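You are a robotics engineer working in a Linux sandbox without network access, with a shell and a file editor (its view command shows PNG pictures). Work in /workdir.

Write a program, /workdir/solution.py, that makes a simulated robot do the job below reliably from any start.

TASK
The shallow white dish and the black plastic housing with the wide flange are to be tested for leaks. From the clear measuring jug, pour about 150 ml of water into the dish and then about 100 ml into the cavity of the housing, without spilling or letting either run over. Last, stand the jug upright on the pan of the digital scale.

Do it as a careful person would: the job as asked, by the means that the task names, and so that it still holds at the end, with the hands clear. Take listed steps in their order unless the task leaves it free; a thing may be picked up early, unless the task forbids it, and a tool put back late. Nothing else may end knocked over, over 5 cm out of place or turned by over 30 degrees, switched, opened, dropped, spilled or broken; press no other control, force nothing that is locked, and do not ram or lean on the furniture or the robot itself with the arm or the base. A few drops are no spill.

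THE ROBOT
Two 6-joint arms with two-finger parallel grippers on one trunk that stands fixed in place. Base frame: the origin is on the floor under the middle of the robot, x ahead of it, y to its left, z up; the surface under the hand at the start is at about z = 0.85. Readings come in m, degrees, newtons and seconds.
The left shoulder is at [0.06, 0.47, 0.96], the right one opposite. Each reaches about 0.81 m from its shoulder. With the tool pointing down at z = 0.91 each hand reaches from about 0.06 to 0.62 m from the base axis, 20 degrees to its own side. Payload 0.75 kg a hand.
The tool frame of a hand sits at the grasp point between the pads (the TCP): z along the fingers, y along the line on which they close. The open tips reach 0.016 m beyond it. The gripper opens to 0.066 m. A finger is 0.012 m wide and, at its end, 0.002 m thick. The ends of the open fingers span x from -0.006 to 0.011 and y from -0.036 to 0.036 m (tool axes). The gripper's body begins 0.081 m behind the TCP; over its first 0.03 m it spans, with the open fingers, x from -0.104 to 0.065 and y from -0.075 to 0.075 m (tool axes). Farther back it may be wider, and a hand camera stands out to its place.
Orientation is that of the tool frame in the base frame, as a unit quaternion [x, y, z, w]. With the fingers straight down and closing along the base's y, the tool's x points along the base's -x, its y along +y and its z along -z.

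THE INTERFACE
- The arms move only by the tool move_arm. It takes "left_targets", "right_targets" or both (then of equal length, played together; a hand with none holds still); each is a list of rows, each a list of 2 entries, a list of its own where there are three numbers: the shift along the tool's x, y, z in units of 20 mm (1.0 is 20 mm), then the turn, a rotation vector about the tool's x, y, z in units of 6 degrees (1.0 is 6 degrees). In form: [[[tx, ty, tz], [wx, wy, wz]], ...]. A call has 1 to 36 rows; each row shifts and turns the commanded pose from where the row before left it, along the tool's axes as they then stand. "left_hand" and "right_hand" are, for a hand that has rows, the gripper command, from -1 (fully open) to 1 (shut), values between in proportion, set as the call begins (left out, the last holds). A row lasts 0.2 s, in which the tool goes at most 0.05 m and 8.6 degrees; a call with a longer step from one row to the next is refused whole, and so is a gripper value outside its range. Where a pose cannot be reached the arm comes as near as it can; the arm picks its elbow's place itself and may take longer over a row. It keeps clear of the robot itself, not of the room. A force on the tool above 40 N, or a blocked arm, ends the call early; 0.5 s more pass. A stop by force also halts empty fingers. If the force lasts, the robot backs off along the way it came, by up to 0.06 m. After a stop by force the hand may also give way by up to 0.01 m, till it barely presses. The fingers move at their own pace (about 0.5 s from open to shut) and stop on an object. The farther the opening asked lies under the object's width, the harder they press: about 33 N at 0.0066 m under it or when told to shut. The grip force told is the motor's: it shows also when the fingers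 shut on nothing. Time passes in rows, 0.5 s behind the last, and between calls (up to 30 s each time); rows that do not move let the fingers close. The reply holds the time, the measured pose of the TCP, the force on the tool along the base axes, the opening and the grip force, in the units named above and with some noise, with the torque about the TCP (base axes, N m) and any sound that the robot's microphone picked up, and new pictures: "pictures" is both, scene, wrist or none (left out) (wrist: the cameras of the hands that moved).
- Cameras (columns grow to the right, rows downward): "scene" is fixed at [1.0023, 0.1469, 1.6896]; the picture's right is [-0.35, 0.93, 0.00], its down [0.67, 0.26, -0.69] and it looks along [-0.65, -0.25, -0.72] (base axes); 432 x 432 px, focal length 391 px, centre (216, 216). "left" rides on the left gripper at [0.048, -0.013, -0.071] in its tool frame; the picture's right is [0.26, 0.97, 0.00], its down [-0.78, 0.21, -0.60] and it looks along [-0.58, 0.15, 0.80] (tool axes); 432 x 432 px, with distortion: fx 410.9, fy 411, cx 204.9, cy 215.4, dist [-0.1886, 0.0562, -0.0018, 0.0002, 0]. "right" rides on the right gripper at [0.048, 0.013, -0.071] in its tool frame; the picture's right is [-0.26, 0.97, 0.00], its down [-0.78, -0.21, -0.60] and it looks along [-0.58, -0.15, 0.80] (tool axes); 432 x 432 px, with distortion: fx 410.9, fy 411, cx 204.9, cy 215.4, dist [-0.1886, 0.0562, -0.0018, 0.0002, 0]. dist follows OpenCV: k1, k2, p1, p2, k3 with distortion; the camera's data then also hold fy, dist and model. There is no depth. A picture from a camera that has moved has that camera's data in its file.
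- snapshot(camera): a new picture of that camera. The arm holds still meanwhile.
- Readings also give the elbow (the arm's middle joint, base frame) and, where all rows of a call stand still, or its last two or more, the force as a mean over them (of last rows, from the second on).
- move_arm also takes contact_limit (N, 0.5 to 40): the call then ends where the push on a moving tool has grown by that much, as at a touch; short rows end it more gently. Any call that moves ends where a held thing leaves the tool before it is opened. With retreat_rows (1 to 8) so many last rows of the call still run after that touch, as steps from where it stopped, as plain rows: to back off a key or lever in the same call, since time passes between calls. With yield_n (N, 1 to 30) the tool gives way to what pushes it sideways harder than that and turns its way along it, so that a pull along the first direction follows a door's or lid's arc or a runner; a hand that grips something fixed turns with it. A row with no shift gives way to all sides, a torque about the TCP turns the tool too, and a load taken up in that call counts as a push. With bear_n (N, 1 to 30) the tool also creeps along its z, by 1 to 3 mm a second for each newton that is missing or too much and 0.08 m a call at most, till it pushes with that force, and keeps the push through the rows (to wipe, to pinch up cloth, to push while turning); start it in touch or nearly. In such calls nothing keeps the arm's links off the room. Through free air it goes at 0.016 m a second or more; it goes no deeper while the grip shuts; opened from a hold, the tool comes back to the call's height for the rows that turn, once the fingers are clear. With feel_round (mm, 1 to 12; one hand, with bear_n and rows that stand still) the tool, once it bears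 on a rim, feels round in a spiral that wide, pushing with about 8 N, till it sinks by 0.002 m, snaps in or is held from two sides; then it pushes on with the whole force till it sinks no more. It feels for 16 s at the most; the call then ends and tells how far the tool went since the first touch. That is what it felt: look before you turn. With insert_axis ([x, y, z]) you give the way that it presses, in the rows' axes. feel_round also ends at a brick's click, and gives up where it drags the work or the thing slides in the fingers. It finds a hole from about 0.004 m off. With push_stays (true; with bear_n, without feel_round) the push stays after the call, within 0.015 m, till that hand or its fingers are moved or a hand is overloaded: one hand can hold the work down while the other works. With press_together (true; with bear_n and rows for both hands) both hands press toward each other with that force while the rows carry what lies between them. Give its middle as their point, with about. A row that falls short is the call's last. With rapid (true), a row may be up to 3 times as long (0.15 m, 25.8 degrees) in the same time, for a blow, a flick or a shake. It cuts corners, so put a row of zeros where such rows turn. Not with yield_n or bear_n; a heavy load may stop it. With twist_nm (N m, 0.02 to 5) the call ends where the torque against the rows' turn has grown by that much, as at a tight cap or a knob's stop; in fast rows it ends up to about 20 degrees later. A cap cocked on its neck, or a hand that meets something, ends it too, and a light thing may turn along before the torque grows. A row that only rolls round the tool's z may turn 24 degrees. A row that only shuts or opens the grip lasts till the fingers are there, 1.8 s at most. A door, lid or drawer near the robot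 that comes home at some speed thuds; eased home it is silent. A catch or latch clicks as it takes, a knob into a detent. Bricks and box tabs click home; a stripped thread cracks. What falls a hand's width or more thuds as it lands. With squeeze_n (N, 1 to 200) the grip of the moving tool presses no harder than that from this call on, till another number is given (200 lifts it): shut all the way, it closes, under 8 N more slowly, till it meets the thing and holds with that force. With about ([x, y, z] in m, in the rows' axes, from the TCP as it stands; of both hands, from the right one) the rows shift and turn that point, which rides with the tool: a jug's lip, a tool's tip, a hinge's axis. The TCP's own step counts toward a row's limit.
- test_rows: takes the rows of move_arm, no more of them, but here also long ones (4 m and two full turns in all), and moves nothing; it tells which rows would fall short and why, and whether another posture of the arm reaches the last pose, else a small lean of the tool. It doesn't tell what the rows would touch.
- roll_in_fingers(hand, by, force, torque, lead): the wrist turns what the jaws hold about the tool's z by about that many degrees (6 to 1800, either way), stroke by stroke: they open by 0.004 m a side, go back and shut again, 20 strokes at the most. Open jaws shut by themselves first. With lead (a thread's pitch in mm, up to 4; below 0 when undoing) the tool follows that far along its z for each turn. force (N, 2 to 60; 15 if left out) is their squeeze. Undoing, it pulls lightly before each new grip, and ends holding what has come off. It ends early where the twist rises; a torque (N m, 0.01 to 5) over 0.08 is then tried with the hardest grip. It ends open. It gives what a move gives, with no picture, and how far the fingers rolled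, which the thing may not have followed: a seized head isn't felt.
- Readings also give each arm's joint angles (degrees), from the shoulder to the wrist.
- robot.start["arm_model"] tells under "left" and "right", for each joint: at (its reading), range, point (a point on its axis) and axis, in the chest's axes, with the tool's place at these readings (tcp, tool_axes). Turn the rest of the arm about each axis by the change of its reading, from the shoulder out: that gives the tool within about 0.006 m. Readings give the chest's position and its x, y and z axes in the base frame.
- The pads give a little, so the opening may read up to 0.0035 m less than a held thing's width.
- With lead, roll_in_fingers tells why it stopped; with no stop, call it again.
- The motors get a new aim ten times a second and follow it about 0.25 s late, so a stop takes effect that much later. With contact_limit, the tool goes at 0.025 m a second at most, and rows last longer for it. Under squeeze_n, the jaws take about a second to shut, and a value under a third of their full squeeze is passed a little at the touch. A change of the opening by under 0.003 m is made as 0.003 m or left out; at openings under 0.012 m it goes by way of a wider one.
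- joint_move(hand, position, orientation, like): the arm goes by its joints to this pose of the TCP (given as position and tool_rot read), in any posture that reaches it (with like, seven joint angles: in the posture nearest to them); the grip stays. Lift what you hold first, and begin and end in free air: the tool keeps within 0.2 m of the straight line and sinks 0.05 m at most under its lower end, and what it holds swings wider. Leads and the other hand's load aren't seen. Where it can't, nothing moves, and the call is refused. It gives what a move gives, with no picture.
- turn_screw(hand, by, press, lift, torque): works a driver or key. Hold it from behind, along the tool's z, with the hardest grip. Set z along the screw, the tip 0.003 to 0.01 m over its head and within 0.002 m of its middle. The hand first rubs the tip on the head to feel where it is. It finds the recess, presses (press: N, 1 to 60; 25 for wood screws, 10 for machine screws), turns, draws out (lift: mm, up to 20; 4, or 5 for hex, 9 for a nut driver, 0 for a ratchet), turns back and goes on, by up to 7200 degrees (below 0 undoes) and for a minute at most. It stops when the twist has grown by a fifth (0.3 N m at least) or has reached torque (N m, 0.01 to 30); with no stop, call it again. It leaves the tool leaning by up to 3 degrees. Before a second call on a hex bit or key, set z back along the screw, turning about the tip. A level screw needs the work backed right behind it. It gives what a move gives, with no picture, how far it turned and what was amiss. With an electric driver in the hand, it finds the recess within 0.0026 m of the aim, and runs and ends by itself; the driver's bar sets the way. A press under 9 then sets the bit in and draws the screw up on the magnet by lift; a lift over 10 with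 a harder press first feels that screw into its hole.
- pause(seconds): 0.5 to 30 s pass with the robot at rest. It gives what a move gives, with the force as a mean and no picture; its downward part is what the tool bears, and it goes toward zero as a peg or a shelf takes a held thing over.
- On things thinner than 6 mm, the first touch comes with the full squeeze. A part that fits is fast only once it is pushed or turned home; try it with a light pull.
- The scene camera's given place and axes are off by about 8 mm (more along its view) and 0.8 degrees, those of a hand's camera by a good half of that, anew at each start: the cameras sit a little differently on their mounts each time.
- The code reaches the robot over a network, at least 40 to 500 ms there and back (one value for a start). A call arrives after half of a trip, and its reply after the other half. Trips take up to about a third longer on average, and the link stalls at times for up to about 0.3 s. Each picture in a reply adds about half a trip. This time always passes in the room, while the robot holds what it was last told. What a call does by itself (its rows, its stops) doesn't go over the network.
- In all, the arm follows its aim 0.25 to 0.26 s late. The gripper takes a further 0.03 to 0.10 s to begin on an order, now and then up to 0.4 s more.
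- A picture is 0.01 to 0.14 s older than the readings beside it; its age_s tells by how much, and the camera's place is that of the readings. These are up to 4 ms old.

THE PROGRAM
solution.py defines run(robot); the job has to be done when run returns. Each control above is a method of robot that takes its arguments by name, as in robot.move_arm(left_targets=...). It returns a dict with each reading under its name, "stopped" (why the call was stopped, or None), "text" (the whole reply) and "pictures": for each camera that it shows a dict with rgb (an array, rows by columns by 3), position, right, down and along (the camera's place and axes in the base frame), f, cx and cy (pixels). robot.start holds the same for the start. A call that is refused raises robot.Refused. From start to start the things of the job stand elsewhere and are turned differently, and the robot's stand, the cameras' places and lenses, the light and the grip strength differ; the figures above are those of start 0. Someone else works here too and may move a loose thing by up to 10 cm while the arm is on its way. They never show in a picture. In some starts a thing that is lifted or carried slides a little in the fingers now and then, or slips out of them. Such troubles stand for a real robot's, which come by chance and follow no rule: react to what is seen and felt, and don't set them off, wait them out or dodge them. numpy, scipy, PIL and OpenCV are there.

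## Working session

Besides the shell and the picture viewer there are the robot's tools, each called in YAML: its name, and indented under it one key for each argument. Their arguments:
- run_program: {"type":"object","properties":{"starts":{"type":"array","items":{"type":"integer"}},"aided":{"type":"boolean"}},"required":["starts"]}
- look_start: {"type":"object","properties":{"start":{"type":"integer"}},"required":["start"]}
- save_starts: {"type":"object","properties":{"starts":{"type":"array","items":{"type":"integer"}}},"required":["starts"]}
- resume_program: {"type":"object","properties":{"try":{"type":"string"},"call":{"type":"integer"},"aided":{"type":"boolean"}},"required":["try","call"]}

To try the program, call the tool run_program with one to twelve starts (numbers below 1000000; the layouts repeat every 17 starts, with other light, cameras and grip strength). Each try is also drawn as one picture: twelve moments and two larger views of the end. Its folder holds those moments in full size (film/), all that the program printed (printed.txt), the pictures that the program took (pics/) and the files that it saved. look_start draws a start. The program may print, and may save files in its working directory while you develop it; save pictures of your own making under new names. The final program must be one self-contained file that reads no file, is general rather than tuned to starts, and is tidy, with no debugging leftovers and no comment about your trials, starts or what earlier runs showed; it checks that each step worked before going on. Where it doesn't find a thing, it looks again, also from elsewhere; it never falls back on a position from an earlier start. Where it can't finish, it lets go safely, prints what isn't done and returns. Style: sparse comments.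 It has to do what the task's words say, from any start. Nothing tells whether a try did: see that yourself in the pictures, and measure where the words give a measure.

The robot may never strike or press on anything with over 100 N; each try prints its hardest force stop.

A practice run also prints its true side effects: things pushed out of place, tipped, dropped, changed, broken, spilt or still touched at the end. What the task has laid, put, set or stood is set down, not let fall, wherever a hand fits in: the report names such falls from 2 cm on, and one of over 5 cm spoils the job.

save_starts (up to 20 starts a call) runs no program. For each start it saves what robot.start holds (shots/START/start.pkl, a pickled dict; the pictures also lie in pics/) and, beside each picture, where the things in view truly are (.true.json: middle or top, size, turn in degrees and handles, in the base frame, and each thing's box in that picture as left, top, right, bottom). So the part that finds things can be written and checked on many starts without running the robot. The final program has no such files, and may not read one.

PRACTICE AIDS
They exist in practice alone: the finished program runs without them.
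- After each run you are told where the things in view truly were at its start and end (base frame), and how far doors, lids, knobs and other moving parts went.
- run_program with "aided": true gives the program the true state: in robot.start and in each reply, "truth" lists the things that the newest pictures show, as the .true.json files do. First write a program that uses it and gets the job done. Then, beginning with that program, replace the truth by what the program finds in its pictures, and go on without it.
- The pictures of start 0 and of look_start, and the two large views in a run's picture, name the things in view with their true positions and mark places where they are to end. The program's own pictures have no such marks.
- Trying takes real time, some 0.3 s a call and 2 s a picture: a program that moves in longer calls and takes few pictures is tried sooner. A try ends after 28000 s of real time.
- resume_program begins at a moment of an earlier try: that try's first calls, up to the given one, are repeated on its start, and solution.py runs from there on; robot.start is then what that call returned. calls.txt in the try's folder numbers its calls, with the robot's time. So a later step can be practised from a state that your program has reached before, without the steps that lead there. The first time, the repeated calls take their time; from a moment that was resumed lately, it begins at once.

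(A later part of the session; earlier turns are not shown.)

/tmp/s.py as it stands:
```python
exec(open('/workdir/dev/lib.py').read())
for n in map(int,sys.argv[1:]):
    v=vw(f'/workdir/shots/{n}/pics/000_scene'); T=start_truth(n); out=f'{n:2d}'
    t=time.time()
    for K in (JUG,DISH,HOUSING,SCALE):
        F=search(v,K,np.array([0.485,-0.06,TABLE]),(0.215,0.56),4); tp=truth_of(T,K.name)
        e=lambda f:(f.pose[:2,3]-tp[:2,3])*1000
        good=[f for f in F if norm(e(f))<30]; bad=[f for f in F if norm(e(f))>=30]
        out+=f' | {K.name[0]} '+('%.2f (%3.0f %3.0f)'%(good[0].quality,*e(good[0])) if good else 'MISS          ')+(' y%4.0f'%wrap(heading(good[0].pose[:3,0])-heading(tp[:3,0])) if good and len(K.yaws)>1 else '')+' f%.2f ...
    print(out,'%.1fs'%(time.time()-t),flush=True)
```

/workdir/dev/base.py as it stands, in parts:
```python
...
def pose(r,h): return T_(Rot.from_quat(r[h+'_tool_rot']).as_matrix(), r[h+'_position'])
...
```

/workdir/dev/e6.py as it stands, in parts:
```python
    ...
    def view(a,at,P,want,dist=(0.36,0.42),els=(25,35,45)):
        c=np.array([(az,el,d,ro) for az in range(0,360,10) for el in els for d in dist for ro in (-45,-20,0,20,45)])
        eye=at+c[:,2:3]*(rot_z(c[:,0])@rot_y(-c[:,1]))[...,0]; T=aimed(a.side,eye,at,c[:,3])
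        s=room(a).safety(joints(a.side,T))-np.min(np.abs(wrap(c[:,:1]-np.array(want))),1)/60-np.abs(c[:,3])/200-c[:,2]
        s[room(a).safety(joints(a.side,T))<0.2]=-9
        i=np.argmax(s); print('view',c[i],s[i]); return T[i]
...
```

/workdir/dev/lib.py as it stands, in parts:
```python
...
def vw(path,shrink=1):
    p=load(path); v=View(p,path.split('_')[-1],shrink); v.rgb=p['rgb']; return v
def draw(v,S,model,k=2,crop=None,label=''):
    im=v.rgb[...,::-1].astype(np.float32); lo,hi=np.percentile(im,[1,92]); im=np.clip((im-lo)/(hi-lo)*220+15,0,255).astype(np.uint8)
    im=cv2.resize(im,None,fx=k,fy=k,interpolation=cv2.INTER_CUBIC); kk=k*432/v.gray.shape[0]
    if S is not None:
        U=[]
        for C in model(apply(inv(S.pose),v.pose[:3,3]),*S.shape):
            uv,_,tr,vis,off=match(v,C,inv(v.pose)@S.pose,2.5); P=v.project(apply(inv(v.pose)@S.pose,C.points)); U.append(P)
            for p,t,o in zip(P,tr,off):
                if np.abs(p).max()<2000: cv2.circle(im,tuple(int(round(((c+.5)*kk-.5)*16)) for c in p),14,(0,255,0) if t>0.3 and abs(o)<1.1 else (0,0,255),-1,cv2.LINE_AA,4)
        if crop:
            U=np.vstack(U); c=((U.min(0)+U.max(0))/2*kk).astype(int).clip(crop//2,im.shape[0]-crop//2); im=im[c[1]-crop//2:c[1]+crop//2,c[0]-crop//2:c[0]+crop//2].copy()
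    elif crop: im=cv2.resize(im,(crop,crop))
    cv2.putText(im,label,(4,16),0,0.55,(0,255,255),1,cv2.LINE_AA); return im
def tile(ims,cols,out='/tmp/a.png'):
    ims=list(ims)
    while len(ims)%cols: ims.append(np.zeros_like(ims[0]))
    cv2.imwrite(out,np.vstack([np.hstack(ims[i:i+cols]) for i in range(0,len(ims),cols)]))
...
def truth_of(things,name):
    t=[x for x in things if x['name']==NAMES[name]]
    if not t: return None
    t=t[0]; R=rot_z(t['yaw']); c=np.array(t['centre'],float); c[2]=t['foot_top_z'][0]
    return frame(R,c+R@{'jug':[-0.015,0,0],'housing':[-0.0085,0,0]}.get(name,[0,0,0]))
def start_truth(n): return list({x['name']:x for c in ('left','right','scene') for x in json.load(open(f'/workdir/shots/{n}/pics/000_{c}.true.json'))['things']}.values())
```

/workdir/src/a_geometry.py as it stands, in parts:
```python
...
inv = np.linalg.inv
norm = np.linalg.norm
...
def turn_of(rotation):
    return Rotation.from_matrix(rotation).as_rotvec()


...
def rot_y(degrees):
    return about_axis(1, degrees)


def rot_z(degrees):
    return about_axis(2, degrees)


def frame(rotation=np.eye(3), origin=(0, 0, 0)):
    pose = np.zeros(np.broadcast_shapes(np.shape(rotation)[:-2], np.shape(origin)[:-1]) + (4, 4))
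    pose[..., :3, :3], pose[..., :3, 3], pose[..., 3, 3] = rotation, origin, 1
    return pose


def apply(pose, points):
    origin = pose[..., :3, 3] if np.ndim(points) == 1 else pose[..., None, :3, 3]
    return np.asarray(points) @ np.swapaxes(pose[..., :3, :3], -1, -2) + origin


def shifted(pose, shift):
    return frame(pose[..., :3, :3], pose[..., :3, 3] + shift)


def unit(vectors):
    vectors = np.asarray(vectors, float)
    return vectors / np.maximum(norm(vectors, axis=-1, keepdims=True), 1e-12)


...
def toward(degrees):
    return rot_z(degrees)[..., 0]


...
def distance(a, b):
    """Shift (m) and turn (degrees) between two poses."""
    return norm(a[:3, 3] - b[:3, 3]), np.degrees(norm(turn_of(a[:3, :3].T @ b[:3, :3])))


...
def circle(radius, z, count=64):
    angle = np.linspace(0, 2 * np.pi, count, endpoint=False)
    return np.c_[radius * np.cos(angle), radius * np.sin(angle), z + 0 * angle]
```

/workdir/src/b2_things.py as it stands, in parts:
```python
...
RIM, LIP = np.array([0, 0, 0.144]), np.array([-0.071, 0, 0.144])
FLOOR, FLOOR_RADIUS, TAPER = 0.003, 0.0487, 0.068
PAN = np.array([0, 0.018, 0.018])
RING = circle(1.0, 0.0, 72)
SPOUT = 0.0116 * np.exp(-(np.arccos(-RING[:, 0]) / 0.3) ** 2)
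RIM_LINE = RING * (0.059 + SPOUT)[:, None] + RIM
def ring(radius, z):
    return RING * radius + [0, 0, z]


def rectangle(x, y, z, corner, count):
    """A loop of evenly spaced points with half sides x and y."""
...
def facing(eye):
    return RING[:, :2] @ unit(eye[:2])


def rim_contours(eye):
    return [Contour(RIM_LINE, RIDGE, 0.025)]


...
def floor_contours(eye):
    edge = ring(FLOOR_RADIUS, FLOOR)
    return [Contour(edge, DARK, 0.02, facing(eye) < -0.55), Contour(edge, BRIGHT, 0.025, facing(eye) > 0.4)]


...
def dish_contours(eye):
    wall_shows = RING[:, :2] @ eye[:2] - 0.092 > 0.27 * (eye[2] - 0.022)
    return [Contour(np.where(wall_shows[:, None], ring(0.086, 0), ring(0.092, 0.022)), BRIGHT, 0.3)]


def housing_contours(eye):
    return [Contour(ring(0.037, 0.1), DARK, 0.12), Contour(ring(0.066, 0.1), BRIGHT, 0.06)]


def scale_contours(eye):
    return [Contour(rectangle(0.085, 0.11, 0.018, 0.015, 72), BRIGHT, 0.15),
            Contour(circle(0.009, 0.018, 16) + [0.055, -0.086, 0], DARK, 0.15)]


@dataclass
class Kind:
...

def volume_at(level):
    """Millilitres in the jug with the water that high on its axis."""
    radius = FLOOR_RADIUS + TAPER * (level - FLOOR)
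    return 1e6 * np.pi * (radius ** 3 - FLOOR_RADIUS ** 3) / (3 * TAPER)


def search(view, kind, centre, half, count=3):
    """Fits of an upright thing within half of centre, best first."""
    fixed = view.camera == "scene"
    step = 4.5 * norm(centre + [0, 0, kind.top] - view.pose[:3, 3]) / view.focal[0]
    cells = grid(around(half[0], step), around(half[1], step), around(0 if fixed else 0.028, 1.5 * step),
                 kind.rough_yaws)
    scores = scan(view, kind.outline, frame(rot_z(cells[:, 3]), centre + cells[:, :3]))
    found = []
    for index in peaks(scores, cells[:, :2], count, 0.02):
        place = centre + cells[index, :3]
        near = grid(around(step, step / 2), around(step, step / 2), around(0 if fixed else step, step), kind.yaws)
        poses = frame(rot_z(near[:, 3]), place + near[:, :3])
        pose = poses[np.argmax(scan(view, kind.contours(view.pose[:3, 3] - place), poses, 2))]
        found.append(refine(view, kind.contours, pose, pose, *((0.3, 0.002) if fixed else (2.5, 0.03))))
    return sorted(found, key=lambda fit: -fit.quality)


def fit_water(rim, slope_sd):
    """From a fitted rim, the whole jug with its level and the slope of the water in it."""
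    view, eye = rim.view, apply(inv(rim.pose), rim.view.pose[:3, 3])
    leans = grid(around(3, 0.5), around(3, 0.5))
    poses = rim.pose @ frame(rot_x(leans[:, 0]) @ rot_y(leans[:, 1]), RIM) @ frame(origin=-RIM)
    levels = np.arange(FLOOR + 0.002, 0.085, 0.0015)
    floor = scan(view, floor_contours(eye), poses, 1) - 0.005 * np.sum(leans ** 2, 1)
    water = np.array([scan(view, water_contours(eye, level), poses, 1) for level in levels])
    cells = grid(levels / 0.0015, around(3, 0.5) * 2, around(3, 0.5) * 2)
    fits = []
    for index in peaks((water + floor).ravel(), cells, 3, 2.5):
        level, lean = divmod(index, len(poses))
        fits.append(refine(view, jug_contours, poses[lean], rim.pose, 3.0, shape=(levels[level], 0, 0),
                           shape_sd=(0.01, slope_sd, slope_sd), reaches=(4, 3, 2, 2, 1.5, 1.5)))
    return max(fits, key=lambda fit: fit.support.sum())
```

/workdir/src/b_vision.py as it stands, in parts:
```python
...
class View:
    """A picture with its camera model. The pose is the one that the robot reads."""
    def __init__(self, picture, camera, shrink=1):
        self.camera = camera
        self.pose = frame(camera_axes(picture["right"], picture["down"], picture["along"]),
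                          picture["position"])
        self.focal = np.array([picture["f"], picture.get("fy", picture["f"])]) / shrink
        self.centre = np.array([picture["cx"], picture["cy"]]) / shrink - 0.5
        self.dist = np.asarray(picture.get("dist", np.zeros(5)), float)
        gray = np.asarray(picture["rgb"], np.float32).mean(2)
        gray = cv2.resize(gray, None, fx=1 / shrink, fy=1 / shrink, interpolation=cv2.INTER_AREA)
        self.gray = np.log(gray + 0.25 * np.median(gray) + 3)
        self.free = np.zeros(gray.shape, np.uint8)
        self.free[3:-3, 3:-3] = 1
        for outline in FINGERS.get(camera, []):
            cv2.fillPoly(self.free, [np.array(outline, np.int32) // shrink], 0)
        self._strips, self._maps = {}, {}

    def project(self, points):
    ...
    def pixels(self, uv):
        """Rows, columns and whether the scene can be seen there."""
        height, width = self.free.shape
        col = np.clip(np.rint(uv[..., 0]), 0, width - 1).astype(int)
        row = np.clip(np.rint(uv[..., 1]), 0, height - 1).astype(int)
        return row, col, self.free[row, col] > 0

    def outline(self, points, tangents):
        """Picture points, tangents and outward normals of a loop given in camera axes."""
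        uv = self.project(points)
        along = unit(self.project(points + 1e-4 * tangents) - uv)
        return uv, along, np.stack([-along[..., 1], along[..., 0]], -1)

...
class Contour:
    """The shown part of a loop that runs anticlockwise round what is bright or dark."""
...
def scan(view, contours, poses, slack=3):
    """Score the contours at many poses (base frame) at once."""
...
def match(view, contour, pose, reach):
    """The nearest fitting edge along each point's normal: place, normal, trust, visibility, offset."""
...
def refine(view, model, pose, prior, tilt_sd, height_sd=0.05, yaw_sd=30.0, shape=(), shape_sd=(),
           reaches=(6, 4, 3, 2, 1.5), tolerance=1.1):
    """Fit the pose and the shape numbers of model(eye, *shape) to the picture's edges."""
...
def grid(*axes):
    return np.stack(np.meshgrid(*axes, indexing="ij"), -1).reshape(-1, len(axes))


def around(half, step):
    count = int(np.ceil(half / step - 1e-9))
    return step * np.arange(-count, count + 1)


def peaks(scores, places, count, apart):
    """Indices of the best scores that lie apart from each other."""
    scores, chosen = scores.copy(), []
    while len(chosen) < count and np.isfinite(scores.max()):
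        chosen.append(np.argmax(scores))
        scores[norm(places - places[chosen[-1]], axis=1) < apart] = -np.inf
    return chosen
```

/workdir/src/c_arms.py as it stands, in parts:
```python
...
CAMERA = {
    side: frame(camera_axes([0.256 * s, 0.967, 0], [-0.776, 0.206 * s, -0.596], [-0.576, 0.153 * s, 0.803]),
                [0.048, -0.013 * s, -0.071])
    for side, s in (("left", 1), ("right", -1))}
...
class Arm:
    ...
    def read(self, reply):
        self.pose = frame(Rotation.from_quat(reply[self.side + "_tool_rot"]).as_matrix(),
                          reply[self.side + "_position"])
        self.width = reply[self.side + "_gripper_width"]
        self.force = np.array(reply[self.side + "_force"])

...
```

View /tmp/a.png

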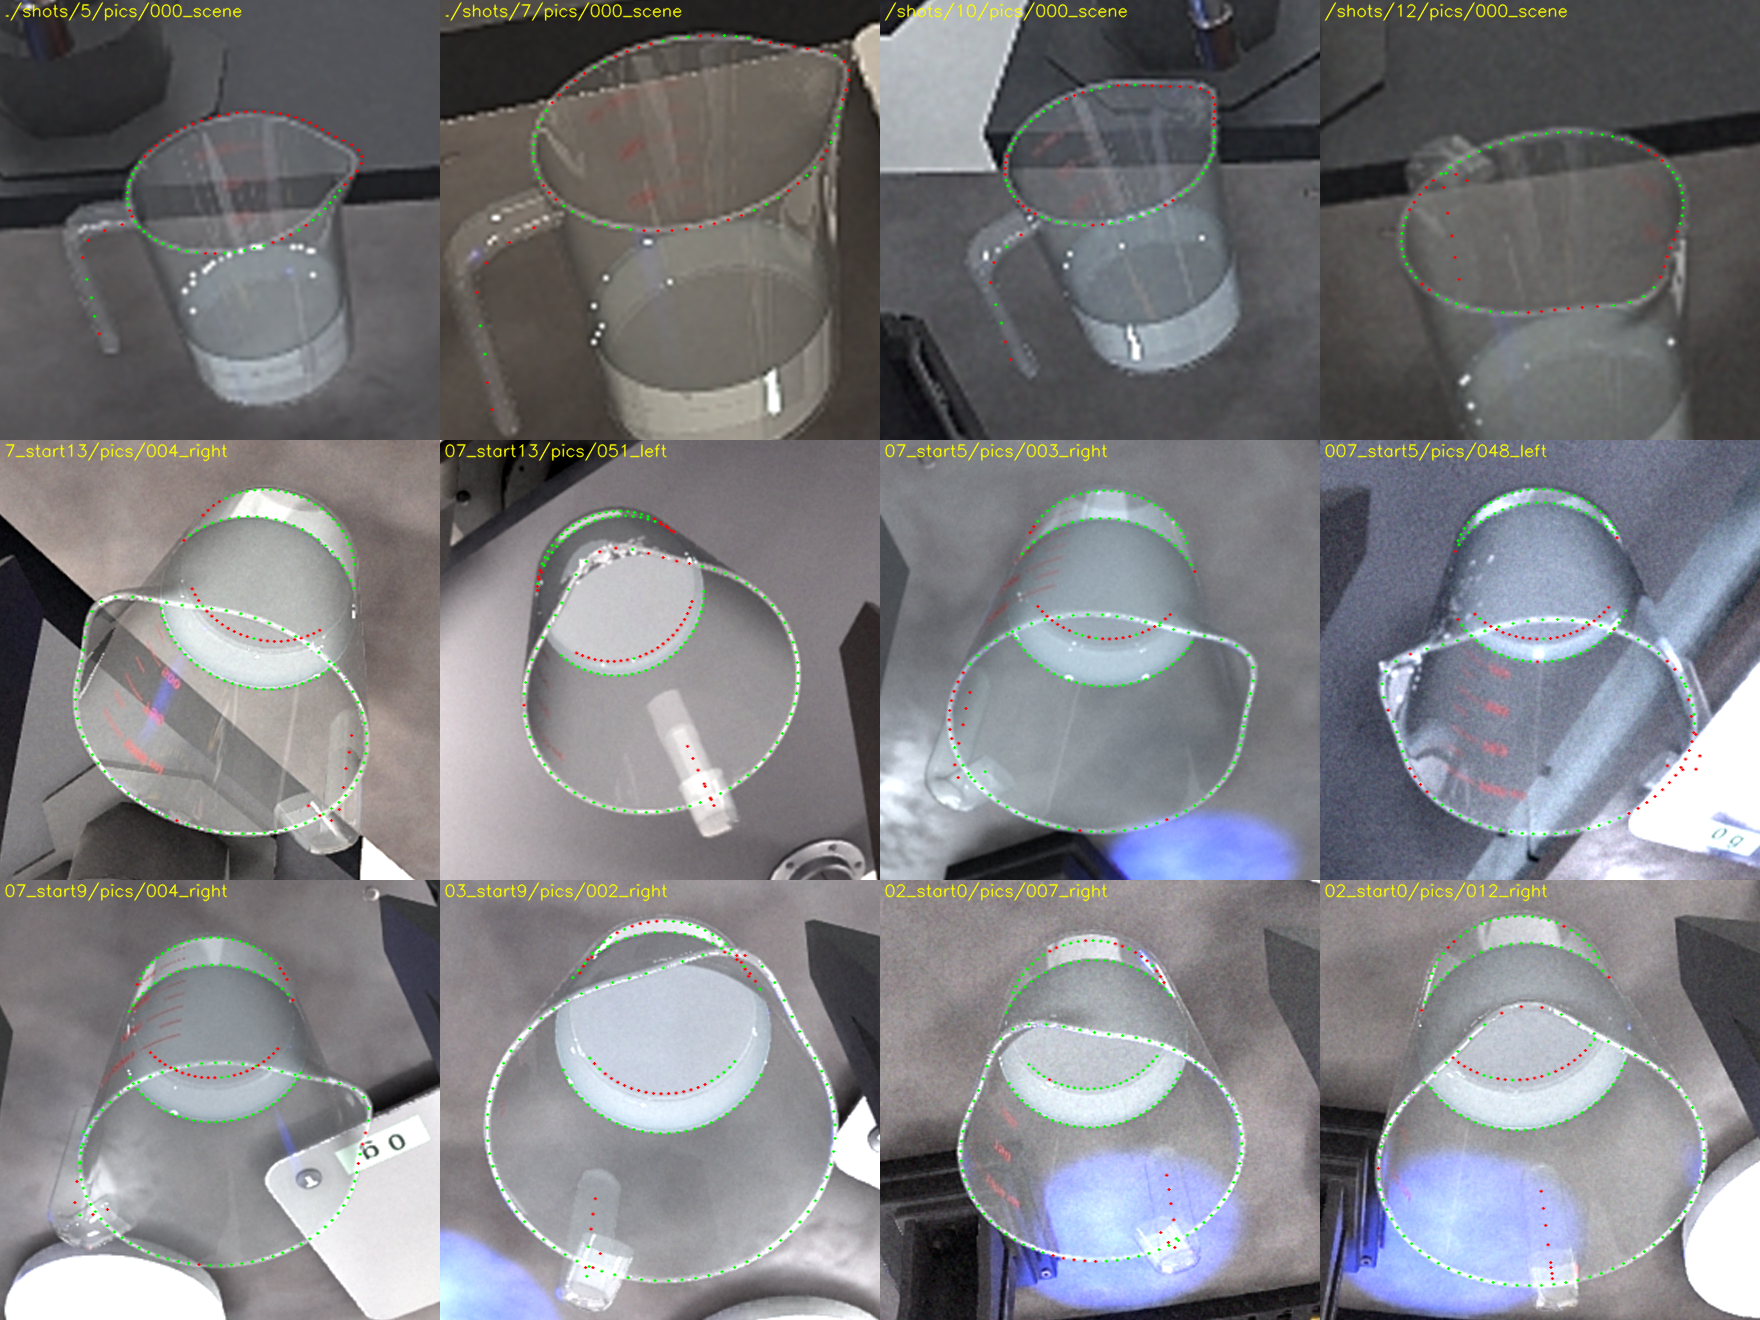

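```bash
cd /workdir && python - <<'EOF'
p='/workdir/src/b2_things.py'; s=open(p).read()
s=s.replace('''    edge = ring(FLOOR_RADIUS, FLOOR)
    return [Contour(edge, DARK, 0.02, facing(eye) < -0.55), Contour(edge, BRIGHT, 0.025, facing(eye) > 0.4)]
''','''    return [Contour(ring(FLOOR_RADIUS, FLOOR), BRIGHT, 0.025, facing(eye) > 0.4)]
''')
s=s.replace('''    wall_shows = RING[:, :2] @ eye[:2] - 0.092 > 0.27 * (eye[2] - 0.022)
    return [Contour(np.where(wall_shows[:, None], ring(0.086, 0), ring(0.092, 0.022)), BRIGHT, 0.3)]
''','''    wall_shows = RING[:, :2] @ eye[:2] - 0.094 > 0.27 * (eye[2] - 0.022)
    return [Contour(np.where(wall_shows[:, None], ring(0.088, 0), ring(0.094, 0.022)), BRIGHT, 0.3)]
''')
s=s.replace('''def housing_contours(eye):
    return [Contour(ring(0.037, 0.1), DARK, 0.12), Contour(ring(0.066, 0.1), BRIGHT, 0.06)]
''','''def housing_contours(eye, every=1):
    return [Contour(apply(FLANGE, ring(0.039, -0.005)[::every]), DARK, 0.12),
            Contour(apply(FLANGE, ring(0.0657, 0)[::every]), BRIGHT, 0.06)]
''')
s=s.replace('''PAN = np.array([0, 0.018, 0.018])
''','''PAN = np.array([0, 0.018, 0.018])
FLANGE = frame(rot_y(14.3), [0, 0, 0.076])
''')
a=s.index('@dataclass'); b=s.index('def volume_at')
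s=s[:a]+'''@dataclass(eq=False)
class Kind:
    """How a thing is looked for: a rough outline with its yaws, then its contours with theirs."""
    name: str
    outline: list
    rough_yaws: range
    contours: object
    yaws: range
    radius: float
    top: float
    tolerance: float
    sure: float


JUG = Kind("jug", [Contour(circle(0.06, RIM[2], 24), RIDGE, 0.025)], range(1),
           rim_contours, range(0, 360, 8), 0.105, 0.146, 1.1, 0.62)
DISH = Kind("dish", [Contour(circle(0.093, 0.018, 24), BRIGHT, 0.3)], range(1),
            dish_contours, range(1), 0.095, 0.022, 2.0, 0.55)
HOUSING = Kind("housing", housing_contours(None, 4), range(0, 360, 45),
               housing_contours, range(0, 360, 15), 0.085, 0.1, 1.3, 0.6)
SCALE = Kind("scale", [Contour(rectangle(0.085, 0.11, 0.018, 0.015, 24), BRIGHT, 0.15)], range(0, 180, 10),
             scale_contours, range(0, 360, 5), 0.135, 0.02, 1.3, 0.65)


'''+s[b:]
a=s.index('def search'); b=s.index('def fit_water')
s=s[:a]+'''def search(view, kind, guess, half, count=3, yaws=None):
    """Fits of a thing within half (x, y, z) of a guessed pose, best first."""
    eye, fixed = view.pose[:3, 3], view.camera == "scene"
    away = norm(apply(guess, [0, 0, kind.top]) - eye)
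    step = 4.5 * away / view.focal[0]
    deep = 18 * step * away
    cells = grid(around(half[0], step), around(half[1], step), around(0 if fixed else half[2], deep), kind.rough_yaws)
    scores = scan(view, kind.outline, shifted(guess @ frame(rot_z(cells[:, 3])), cells[:, :3]))
    near = grid(around(step, step / 2), around(step, step / 2), around(0 if fixed else deep / 2, deep / 2),
                yaws or kind.yaws)
    found = []
    for index in peaks(scores, cells[:, :2], count, 0.02):
        rough = shifted(guess, cells[index, :3])
        ray = unit(apply(rough, [0, 0, kind.top]) - eye)
        poses = shifted(rough @ frame(rot_z(near[:, 3])), near[:, :3] * [1, 1, 0] + near[:, 2:3] * ray)
        scores = scan(view, kind.contours(apply(inv(rough), eye)), poses, 2)
        fits = [refine(view, kind.contours, poses[i], poses[i], *((0.5, 0.002) if fixed else (3.0, 0.03)),
                       tolerance=kind.tolerance) for i in peaks(scores, toward(near[:, 3]), 4, 0.3)]
        found.append(max(fits, key=lambda fit: fit.quality))
    return sorted(found, key=lambda fit: -fit.quality)


'''+s[b:]
open(p,'w').write(s)
p='/workdir/dev/lib.py'; s=open(p).read()
s=s.replace("return frame(R,c+R@{'jug':[-0.015,0,0],'housing':[-0.0085,0,0]}.get(name,[0,0,0]))","return frame(R@rot_z(42*(name=='housing')),c+R@{'jug':[-0.015,0,0],'housing':[0.010,-0.002,0]}.get(name,[0,0,0]))")
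open(p,'w').write(s)
EOF
sed -i 's/F=search(v,K,np.array(\[0.485,-0.06,TABLE\]),(0.215,0.56),4)/F=search(v,K,frame(origin=[0.485,-0.06,TABLE]),(0.215,0.56,0),4)/; s/<30\]/<35]/; s/>=30\]/>=35]/' /tmp/s.py; python /tmp/s.py $(seq 0 19)
```

```text
 0 | j 0.70 ( 20  13) y   0 f0.39 | d 1.00 ( 15  12) f0.45 | h 0.90 (  9   9) y -16 f0.49 | s 1.00 ( 17  10) y   1 f0.53 1.4s
 1 | j MISS           f0.47 | d 1.00 ( -4  10) f0.43 | h 0.88 ( -1   7) y  -0 f0.44 | s 1.00 ( -3  11) y  -0 f0.51 1.2s
 2 | j MISS           f0.42 | d 0.94 (  5   6) f0.42 | h 0.97 (  4   5) y  -6 f0.64 | s 1.00 (  7   4) y  -0 f0.30 1.2s
 3 | j 0.55 ( -7  -2) y  -2 f0.36 | d 0.93 ( -5  -2) f0.46 | h 0.81 ( -5  -1) y  32 f0.38 | s 0.94 ( -4  -2) y  -0 f0.36 1.4s
 4 | j MISS           f0.31 | d 0.94 ( 10   3) f0.48 | h 0.98 (  6   5) y   4 f0.37 | s 1.00 ( 11   2) y   0 f0.57 1.2s
 5 | j 0.41 ( 16   8) y 135 f0.30 | d 0.99 ( 10  -1) f0.37 | h 0.94 ( 22 -11) y  -1 f0.43 | s 0.88 ( 19   2) y  -1 f0.00 1.3s
 6 | j MISS           f0.23 | d 1.00 ( -7  -2) f0.48 | h 0.90 ( -7   1) y  14 f0.56 | s 1.00 ( -9  -2) y  -0 f0.00 1.1s
 7 | j 0.45 ( 12  -6) y-114 f0.33 | d 0.96 ( 12 -10) f0.42 | h 0.96 ( 11 -12) y  -1 f0.39 | s 0.98 ( 10  -9) y   0 f0.36 1.5s
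 8 | j 0.38 (-14  12) y -46 f0.18 | d 1.00 (-14   7) f0.51 | h 0.97 (-14   6) y  15 f0.48 | s 0.99 (-14   5) y   0 f0.00 1.1s
 9 | j 0.44 (  6  10) y  -9 f0.26 | d 0.93 ( -4   3) f0.32 | h 0.84 (  2  -9) y   9 f0.43 | s 0.93 (  3   1) y   0 f0.32 1.3s
10 | j 0.60 (-27   1) y 131 f0.35 | d 1.00 (-28   5) f0.37 | h 0.95 (-29   7) y  10 f0.18 | s 1.00 (-29   5) y  -0 f0.28 1.3s
11 | j 0.79 (  4   8) y  -5 f0.32 | d 1.00 (  0   5) f0.38 | h 0.92 (  4   1) y   5 f0.44 | s 0.97 (  3   5) y  -0 f0.46 1.4s
12 | j 0.67 ( -8  -7) y  -1 f0.30 | d 0.77 ( -7  -6) f0.37 | h 0.97 ( -4  -8) y   1 f0.32 | s 0.94 ( -6  -8) y  -0 f0.47 1.5s
13 | j 0.60 (-23 -13) y  -1 f0.35 | d 0.92 (-19  -1) f0.37 | h 0.73 (-20   4) y -20 f0.48 | s 0.89 (-21  -2) y  -1 f0.47 1.3s
14 | j 0.51 (  7   5) y-179 f0.47 | d 0.76 (  3   3) f0.41 | h 0.92 (  2   1) y   8 f0.46 | s 1.00 (  4   0) y   0 f0.56 1.2s
15 | j 0.84 ( 13  10) y  -0 f0.36 | d 1.00 ( 16   9) f0.35 | h 0.97 ( 17   8) y   3 f0.53 | s 0.99 ( 18   9) y  -1 f0.00 1.3s
16 | j 0.86 ( 13  -1) y  -2 f0.51 | d 0.98 ( 10  -1) f0.36 | h 0.90 (  7   1) y  -4 f0.35 | s 0.73 (  9  -3) y   1 f0.37 1.3s
17 | j 0.66 (-14 -14) y -12 f0.32 | d 0.96 (-11 -14) f0.39 | h 0.97 (-12 -16) y  -5 f0.48 | s 0.99 (-15 -15) y  -1 f0.00 1.3s
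18 | j 0.34 ( -2 -19) y 171 f0.28 | d 1.00 ( -1 -20) f0.33 | h 0.97 (  4 -24) y  -1 f0.49 | s 0.99 (  1 -21) y  -1 f0.25 1.4s
19 | j 0.34 ( -3  14) y -17 f0.31 | d 1.00 ( -8  10) f0.51 | h 0.96 ( -7   6) y -15 f0.51 | s 0.96 ( -5   9) y  -0 f0.53 1.3s
```

```bash
cd /workdir && cat > /tmp/s2.py <<'EOF'
exec(open('/workdir/dev/lib.py').read())
ims=[]
for n in (1,2,4,5,6,7,8,9,14,18,19,3):
    v=vw(f'/workdir/shots/{n}/pics/000_scene'); T=start_truth(n); tp=truth_of(T,'jug'); sp=truth_of(T,'scale')
    off=search(v,SCALE,frame(origin=sp[:3,3]),(0.05,0.05,0),1)[0].pose[:3,3]-sp[:3,3]
    F=search(v,JUG,shifted(tp,off),(0.01,0.01,0),1,range(-8,9,8))
    uv,_,tr,vis,o=match(v,rim_contours(0)[0],inv(v.pose)@F[0].pose,2.6)
    print(n,'%.2f'%F[0].quality,''.join(str(int(t*9)) for t in tr),(np.abs(o)<1.1).mean().round(2))
    im=draw(v,F[0],JUG.contours,4,400,f'{n}'); ims.append(im)
tile(ims,4)
EOF
python /tmp/s2.py
```

```text
1 0.27 730004999998000900099309999000099908999990000009499000000076000099900001 0.31
2 0.24 090001020004781006000000000000000000000000000000000000009099999787999900 0.39
4 0.32 000009999999995000000000099999900000000000000050100960000329910601075000 0.46
5 0.41 999900099979999900999990000999999900008999999999999800699200000000003579 0.44
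6 0.45 009999000020201999999500000299999999999999000000000000000000000009997999 0.6
7 0.44 900099999990000200059500993999990000000000000999009400009496000028899999 0.51
8 0.37 000000059999999990499999999999961009002999990000000000799999999620000000 0.4
9 0.43 900000079999999008997000000700000000000000000109999999959566743089999999 0.53
14 0.54 999000599999998000012999999000999099900099999910000000000001698999099999 0.64
18 0.30 069999900000502000000000005000920000000000999900000039999999990000000000 0.46
19 0.33 999999000059999999330485700000000000000000089989800999970000000099000069 0.42
3 0.56 090069999999589999999999998999999999999900900000000099960000900000000000 0.58
```

View /tmp/a.png

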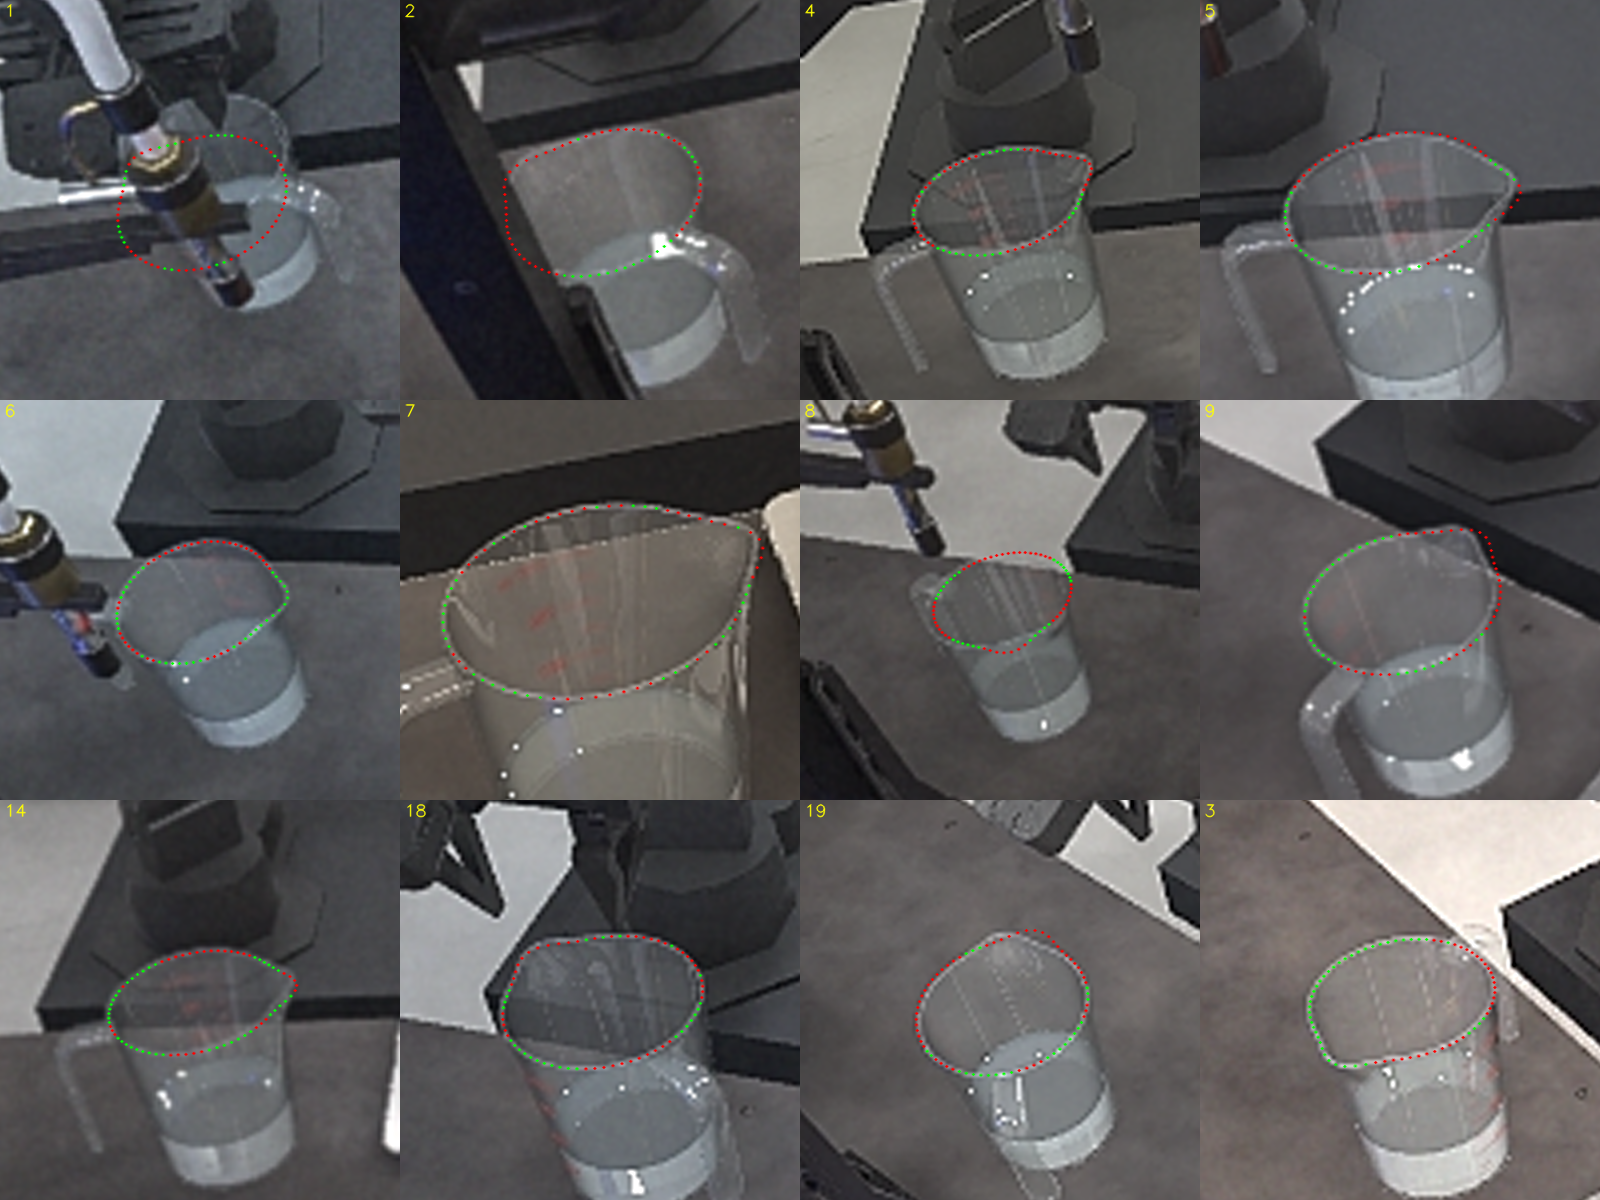

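```bash
cd /workdir && cat > /tmp/s5.py <<'EOF'
exec(open('/workdir/dev/lib.py').read())
for n in (7,5):
    v=vw(f'/workdir/shots/{n}/pics/000_scene'); T=start_truth(n); tp=truth_of(T,'jug'); sp=truth_of(T,'scale')
    off=search(v,SCALE,frame(origin=sp[:3,3]),(0.05,0.05,0),1)[0].pose[:3,3]-sp[:3,3]
    F=search(v,JUG,shifted(tp,off),(0.01,0.01,0),1,range(-8,9,8)); C=rim_contours(0)[0]; P=inv(v.pose)@F[0].pose
    uv,al,no=v.outline(apply(P,C.points),C.tangents@P[:3,:3].T)
    _,_,tr,vis,o=match(v,C,P,2.6)
    for i in range(0,72,6):
        g=uv[i]+np.arange(-5,6)[:,None]*no[i]; p=map_coordinates(v.gray,[g[:,1],g[:,0]],order=1)
        print(i,np.rint((p-p.mean())*100).astype(int),tr[i].round(1),o[i].round(1),no[i].round(2))
EOF
python /tmp/s5.py
```

```text
0 [  4   0  -4 -12   2  11   5  -2  -2  -1   0] 1.0 -0.1 [-0.9   0.44]
6 [  1  -1  -2  -8  10  22   3  -1  -4  -7 -12] 1.0 -0.2 [-0.41  0.91]
12 [-15 -13  -5  -4  -1  21  -3  -5   9   8   8] 0.0 -7.8 [0.01 1.  ]
18 [ -8 -11 -12 -17  -9  23 -10   5  13  12  12] 0.0 -8.4 [0.35 0.94]
24 [ -9 -10 -11 -15   0  -1   5  21  24   8 -13] 1.0 0.6 [0.69 0.72]
30 [ 15  10   4  -3  20  33   8 -23 -17 -21 -25] 1.0 -0.1 [0.94 0.33]
36 [  0 -12 -18  -6  19 -34 -43 -33   6  65  56] 0.0 -7.8 [ 0.79 -0.61]
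42 [ 44  41  64  12   7  59 -18 -58 -51 -50 -51] 0.0 -8.0 [ 0.26 -0.96]
48 [ 34  32  35  34  33  43  -5 -62 -49 -47 -48] 0.0 -8.4 [-0.01 -1.  ]
54 [ 38  39  42  29  14  40  11 -63 -52 -49 -50] 0.0 -8.4 [-0.31 -0.95]
60 [ 48  58  20  12  16  41 -13 -56 -44 -41 -41] 0.0 -7.8 [-0.61 -0.79]
66 [ -7   0   7  21  18  12 -11  -9  -9 -10 -11] 1.0 0.0 [-0.93 -0.36]
0 [ 13  13  10   8  13  50 -12 -26 -21 -24 -24] 1.0 -0.4 [-0.97 -0.25]
6 [-15 -18 -31 -42 -12  28  30  25  17  13   4] 0.0 0.3 [-0.84  0.54]
12 [  3   3   2   0   2  17   4  -1  -4 -10 -17] 1.0 -0.1 [-0.35  0.94]
18 [-16 -18 -16 -13   1   4  17  18   7   8   7] 1.0 2.0 [0.06 1.  ]
24 [ -5  -6  -6  -4   5   3 -11   5   5   7   8] 0.0 -7.8 [0.39 0.92]
30 [-16 -16 -23  -5  24  22  17  19   5 -10 -16] 1.0 -0.7 [0.66 0.76]
36 [ 52  44  46  43   0 -13 -18 -29 -37 -44 -45] 0.0 -8.4 [1.  0.1]
42 [ 3  3  4  6 21  6 -9 -8 -9 -9 -8] 1.0 -0.7 [ 0.67 -0.74]
48 [  6   6   8  15  19 -12  -9  -8  -9  -9  -9] 1.0 -1.7 [ 0.32 -0.95]
54 [  8   7  10   9  20   0 -12 -11 -10 -11 -10] 0.8 -1.2 [-0.05 -1.  ]
60 [ 14   8   9   2  17 -11 -10  -6  -7  -8  -8] 0.0 -8.0 [-0.36 -0.93]
66 [ 21  20  19  12  17  15 -22 -20 -19 -20 -21] 0.0 -7.8 [-0.68 -0.74]
```

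```bash
cd /workdir && python - <<'EOF'
p='/workdir/src/b_vision.py'; s=open(p).read()
s=s.replace('''        self.camera = camera
''','''        self.picture, self.camera = picture, camera
''')
s=s.replace('''        gray = cv2.resize(gray, None, fx=1 / shrink, fy=1 / shrink, interpolation=cv2.INTER_AREA)
''','''        gray = cv2.resize(gray, None, fx=1 / shrink, fy=1 / shrink,
                          interpolation=cv2.INTER_AREA if shrink >= 1 else cv2.INTER_LINEAR)
''')
s=s.replace('''[np.array(outline, np.int32) // shrink], 0)
        self._strips, self._maps = {}, {}
''','''[np.divide(outline, shrink).astype(np.int32)], 0)
        self._strips, self._maps = {}, {}

    def scaled(self, pixel, away):
        """The picture resampled so that a pixel is about that wide at that distance."""
        wanted = pixel * self.picture["f"] / away
        return View(self.picture, self.camera, min((0.5, 0.75, 1, 1.5, 2), key=lambda k: abs(np.log(k / wanted))))
''')
open(p,'w').write(s)
p='/workdir/src/b2_things.py'; s=open(p).read()
s=s.replace("    tolerance: float\n","    pixel: float\n    tolerance: float\n")
s=s.replace("0.105, 0.146, 1.1,","0.105, 0.146, 0.0007, 1.2,").replace("0.095, 0.022, 2.0,","0.095, 0.022, 0.002, 2.0,").replace("0.085, 0.1, 1.3,","0.085, 0.1, 0.0012, 1.5,").replace("0.135, 0.02, 1.3,","0.135, 0.02, 0.002, 1.3,")
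s=s.replace('''    step = 4.5 * away / view.focal[0]
''','''    view = view.scaled(kind.pixel, away)
    step = 4.5 * away / view.focal[0]
''')
open(p,'w').write(s)
p='/workdir/dev/lib.py'; s=open(p).read()
s=s.replace("    im=v.rgb[...,::-1]","    if S is not None: v=S.view\n    im=v.picture['rgb'][...,::-1]")
open(p,'w').write(s)
EOF
python /tmp/s.py $(seq 0 19)
```

```text
 0 | j 0.92 ( 19  12) y   1 f0.33 | d 1.00 ( 15  12) f0.36 | h 0.78 (  9   9) y -17 f0.37 | s 0.99 ( 17  10) y   1 f0.48 3.7s
 1 | j 0.39 ( -3  11) y 127 f0.34 | d 1.00 ( -4  10) f0.36 | h 0.82 ( -2   6) y   3 f0.49 | s 1.00 ( -3  11) y  -0 f0.00 3.0s
 2 | j 0.43 (  7   4) y   7 f0.26 | d 0.89 (  5   6) f0.36 | h 0.90 (  4   6) y  -9 f0.51 | s 0.98 (  7   4) y  -0 f0.56 3.1s
 3 | j 0.82 ( -8  -3) y  -0 f0.45 | d 0.93 ( -5  -3) f0.42 | h 0.56 ( -4  -5) y -13 f0.34 | s 0.84 ( -4  -2) y  -0 f0.20 3.6s
 4 | j 0.85 ( 12  -1) y   1 f0.21 | d 0.89 ( 10   3) f0.35 | h 0.80 (  6   5) y   8 f0.39 | s 1.00 ( 11   2) y   0 f0.47 3.0s
 5 | j 0.50 ( 17   7) y -10 f0.44 | d 0.97 ( 10  -1) f0.28 | h 0.84 ( 22 -10) y  -3 f0.36 | s 0.71 ( 19   1) y  -1 f0.27 3.5s
 6 | j 0.84 (-11  -5) y   1 f0.33 | d 1.00 ( -7  -2) f0.40 | h 0.75 ( -7   1) y  15 f0.35 | s 0.98 ( -9  -2) y  -0 f0.00 3.0s
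 7 | j 0.83 (  9  -7) y  -1 f0.18 | d 0.96 ( 12 -10) f0.42 | h 0.92 ( 12 -12) y  -2 f0.39 | s 0.98 ( 10  -9) y   0 f0.36 2.8s
 8 | j 0.60 (-11   6) y  -1 f0.35 | d 0.85 (-15   7) f0.32 | h 0.87 (-15   7) y  17 f0.27 | s 0.99 (-14   5) y   0 f0.45 3.9s
 9 | j 0.47 (  6  11) y  -4 f0.31 | d 0.94 ( -4   3) f0.28 | h 0.82 (  2  -9) y  10 f0.34 | s 0.92 (  3   1) y   0 f0.00 3.6s
10 | j 0.89 (-29   2) y   1 f0.25 | d 0.97 (-28   5) f0.29 | h 0.72 (-29   8) y  12 f0.39 | s 1.00 (-29   5) y  -0 f0.47 3.7s
11 | j 0.89 (  3   7) y  -1 f0.15 | d 1.00 (  0   5) f0.38 | h 0.86 (  5  -0) y   7 f0.32 | s 0.97 (  3   5) y  -0 f0.46 3.3s
12 | j 0.81 ( -7  -7) y  12 f0.14 | d 0.77 ( -7  -6) f0.37 | h 0.95 ( -3  -8) y   2 f0.41 | s 0.94 ( -6  -8) y  -0 f0.47 2.7s
13 | j 0.75 (-23 -14) y   2 f0.33 | d 0.81 (-19  -1) f0.34 | h 0.56 (-25   9) y -25 f0.45 | s 0.80 (-21  -2) y  -1 f0.50 3.6s
14 | j 0.67 (  5   1) y   1 f0.28 | d 0.74 (  3   3) f0.32 | h 0.75 (  0   0) y  -4 f0.30 | s 0.99 (  4   0) y   0 f0.56 3.2s
15 | j 0.88 ( 13  10) y  -1 f0.27 | d 0.99 ( 16   9) f0.30 | h 0.92 ( 17   7) y   2 f0.32 | s 0.88 ( 18   9) y  -1 f0.40 3.5s
16 | j 0.99 ( 12   0) y   0 f0.56 | d 0.96 ( 11  -1) f0.30 | h 0.77 (  7   1) y  -7 f0.32 | s 0.73 (  9  -3) y   1 f0.30 3.6s
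17 | j 0.97 (-15 -15) y   1 f0.30 | d 0.83 (-14 -15) f0.33 | h 0.88 (-11 -16) y  -6 f0.37 | s 0.99 (-15 -15) y  -0 f0.44 3.5s
18 | j 0.84 ( -1 -21) y   1 f0.26 | d 1.00 ( -1 -20) f0.33 | h 0.86 (  4 -25) y  -3 f0.34 | s 0.99 (  1 -21) y  -1 f0.25 3.2s
19 | j 0.77 ( -3  18) y   2 f0.30 | d 1.00 ( -8  10) f0.40 | h 0.92 ( -7   6) y -29 f0.34 | s 0.95 ( -5   9) y  -0 f0.51 3.1s
```

```bash
cd /workdir && python - <<'EOF'
p='/workdir/src/b2_things.py'; s=open(p).read()
s=s.replace("0.095, 0.022, 0.002,","0.095, 0.022, 0.0026,").replace("0.085, 0.1, 0.0012,","0.085, 0.1, 0.002,").replace("0.135, 0.02, 0.002,","0.135, 0.02, 0.0026,")
s=s.replace("((0.5, 0.002) if fixed","((0.5, 0.01) if fixed")
open(p,'w').write(s)
EOF
cat > /tmp/s6.py <<'EOF'
exec(open('/workdir/dev/lib.py').read()); exec(open('/workdir/src/c_arms.py').read())
rows=[]
files=[(f'/workdir/shots/{n}/pics/000_{c}',n) for n in range(20) for c in ('left','right')]+[(f[:-4],int(f.split('start')[1].split('/')[0])) for f in sorted(glob.glob('/workdir/runs/*/pics/*t.png')) if '000_' not in f]
for f,n in files:
    v=vw(f); sp=truth_of(start_truth(n),'scale'); C=scale_contours(0)[0]
    P=apply(inv(v.pose)@sp,C.points); vis=v.pixels(v.project(P))[2]&(P[:,2]>0.05)
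    if vis.mean()<0.4: continue
    F=search(v,SCALE,sp,(0.05,0.05,0.03),1,range(-10,11,5))[0]
    if F.support[0]<0.75 or F.seen[0]<0.4: continue
    F=refine(v.scaled(0.0013,0.35),scale_contours,F.pose,F.pose,8,0.05)
    E=sp@inv(F.pose); tool=v.pose@inv(CAMERA[v.camera]); r=np.degrees(turn_of(E[:3,:3]))
    d=[apply(E,p)-p for p in (apply(tool,[0,0,z]) for z in (0,-0.1,-0.2))]; rows.append(d)
    print(f[9:],'seen %.2f'%F.seen[0],'raw',((F.pose[:3,3]-sp[:3,3])*1000).round(),'rot',r.round(1),'tool',(tool[:3,:3].T@r).round(1),'tcp',(d[0]*1000).round(),'wrist',(d[2]*1000).round())
print(np.sqrt(np.mean(np.square(rows),0))*1000)
EOF
python /tmp/s6.py
```

```text
shots/0/pics/000_right seen 0.53 raw [-1. -9. -2.] rot [ 0.4 -0.7  3.1] tool [-0.4 -0.8 -3.1] tcp [-1.  6.  1.] wrist [-4.  5.  1.]
shots/3/pics/000_right seen 0.43 raw [-1.  6. -4.] rot [ 0.2 -4.   2.2] tool [-0.2 -4.  -2.2] tcp [-17.  -9.  -1.] wrist [-31. -10.  -1.]
shots/10/pics/000_right seen 0.53 raw [ 14. -13.   1.] rot [ 3.5  1.5 -0.8] tool [-3.5  1.5  0.8] tcp [-8. -3. -3.] wrist [ -2. -15.  -3.]
runs/003_start9/pics/007_right seen 0.42 raw [-7.  6. 28.] rot [-1.7  4.6  0.6] tool [-3.4  3.7 -0. ] tcp [ 23.  -1. -17.] wrist [ 40.   4. -15.]
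runs/003_start9/pics/009_right seen 1.00 raw [-0. 21. 21.] rot [-3.2  1.7 -1. ] tool [-2.3  2.8  1.3] tcp [ -1. -12.  -1.] wrist [ 4. -1.  1.]
runs/003_start9/pics/018_right seen 0.86 raw [-19.  28.  -7.] rot [-3.5 -4.1 -2.2] tool [4.5 1.1 3.5] tcp [ -3. -11.   9.] wrist [-15.  -1.   8.]
runs/003_start9/pics/026_left seen 0.49 raw [ 43. -75.   0.] rot [4.1 2.1 4.5] tool [-2.   5.2 -3.3] tcp [-83.  55.  46.] wrist [-83.  37.  54.]
runs/004_start5/pics/064_right seen 0.67 raw [ 36. -27.   6.] rot [ 0.1 -0.1  4.6] tool [ 0.   0.1 -4.6] tcp [-13.  31.  -7.] wrist [-13.  31.  -7.]
runs/007_start13/pics/018_left seen 0.43 raw [17. 14.  5.] rot [-1.4  1.  -4.2] tool [3.1 1.9 2.7] tcp [-15.  -3.  -3.] wrist [-10.   8.  -2.]
runs/007_start13/pics/021_left seen 0.43 raw [17. 14.  5.] rot [-1.3  1.  -4.1] tool [2.9 1.9 2.7] tcp [-15.  -3.  -3.] wrist [-10.   8.  -2.]
runs/007_start13/pics/024_left seen 0.43 raw [16. 14.  5.] rot [-1.3  1.1 -4.1] tool [2.9 1.9 2.7] tcp [-15.  -4.  -3.] wrist [-9.  7. -2.]
runs/007_start13/pics/094_left seen 0.92 raw [20.  4. -7.] rot [-2.1  2.8 -3.8] tool [ 0.9 -3.8  3.3] tcp [2. 5. 1.] wrist [12. 15.  3.]
runs/007_start5/pics/048_left seen 0.57 raw [-41.  -0. -29.] rot [ 0.7 -6.3 -0.6] tool [-6.3 -1.   0.5] tcp [13. -0.  2.] wrist [-9. -2.  1.]
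runs/007_start5/pics/091_left seen 0.78 raw [-34. -10.  16.] rot [ 3.8 -4.4  0.9] tool [-1.7  5.6 -0.2] tcp [12. -6. -2.] wrist [ -3. -20.  -6.]
runs/007_start9/pics/004_right seen 0.67 raw [-12.  32.  18.] rot [-4.4  0.1 -2.4] tool [1.  4.2 2.6] tcp [ -4. -12.  10.] wrist [-3.  3.  9.]
[[24.4394 17.4899 13.3117]
 [24.8444 15.5721 14.1291]
 [26.2426 15.2602 15.0123]]
```

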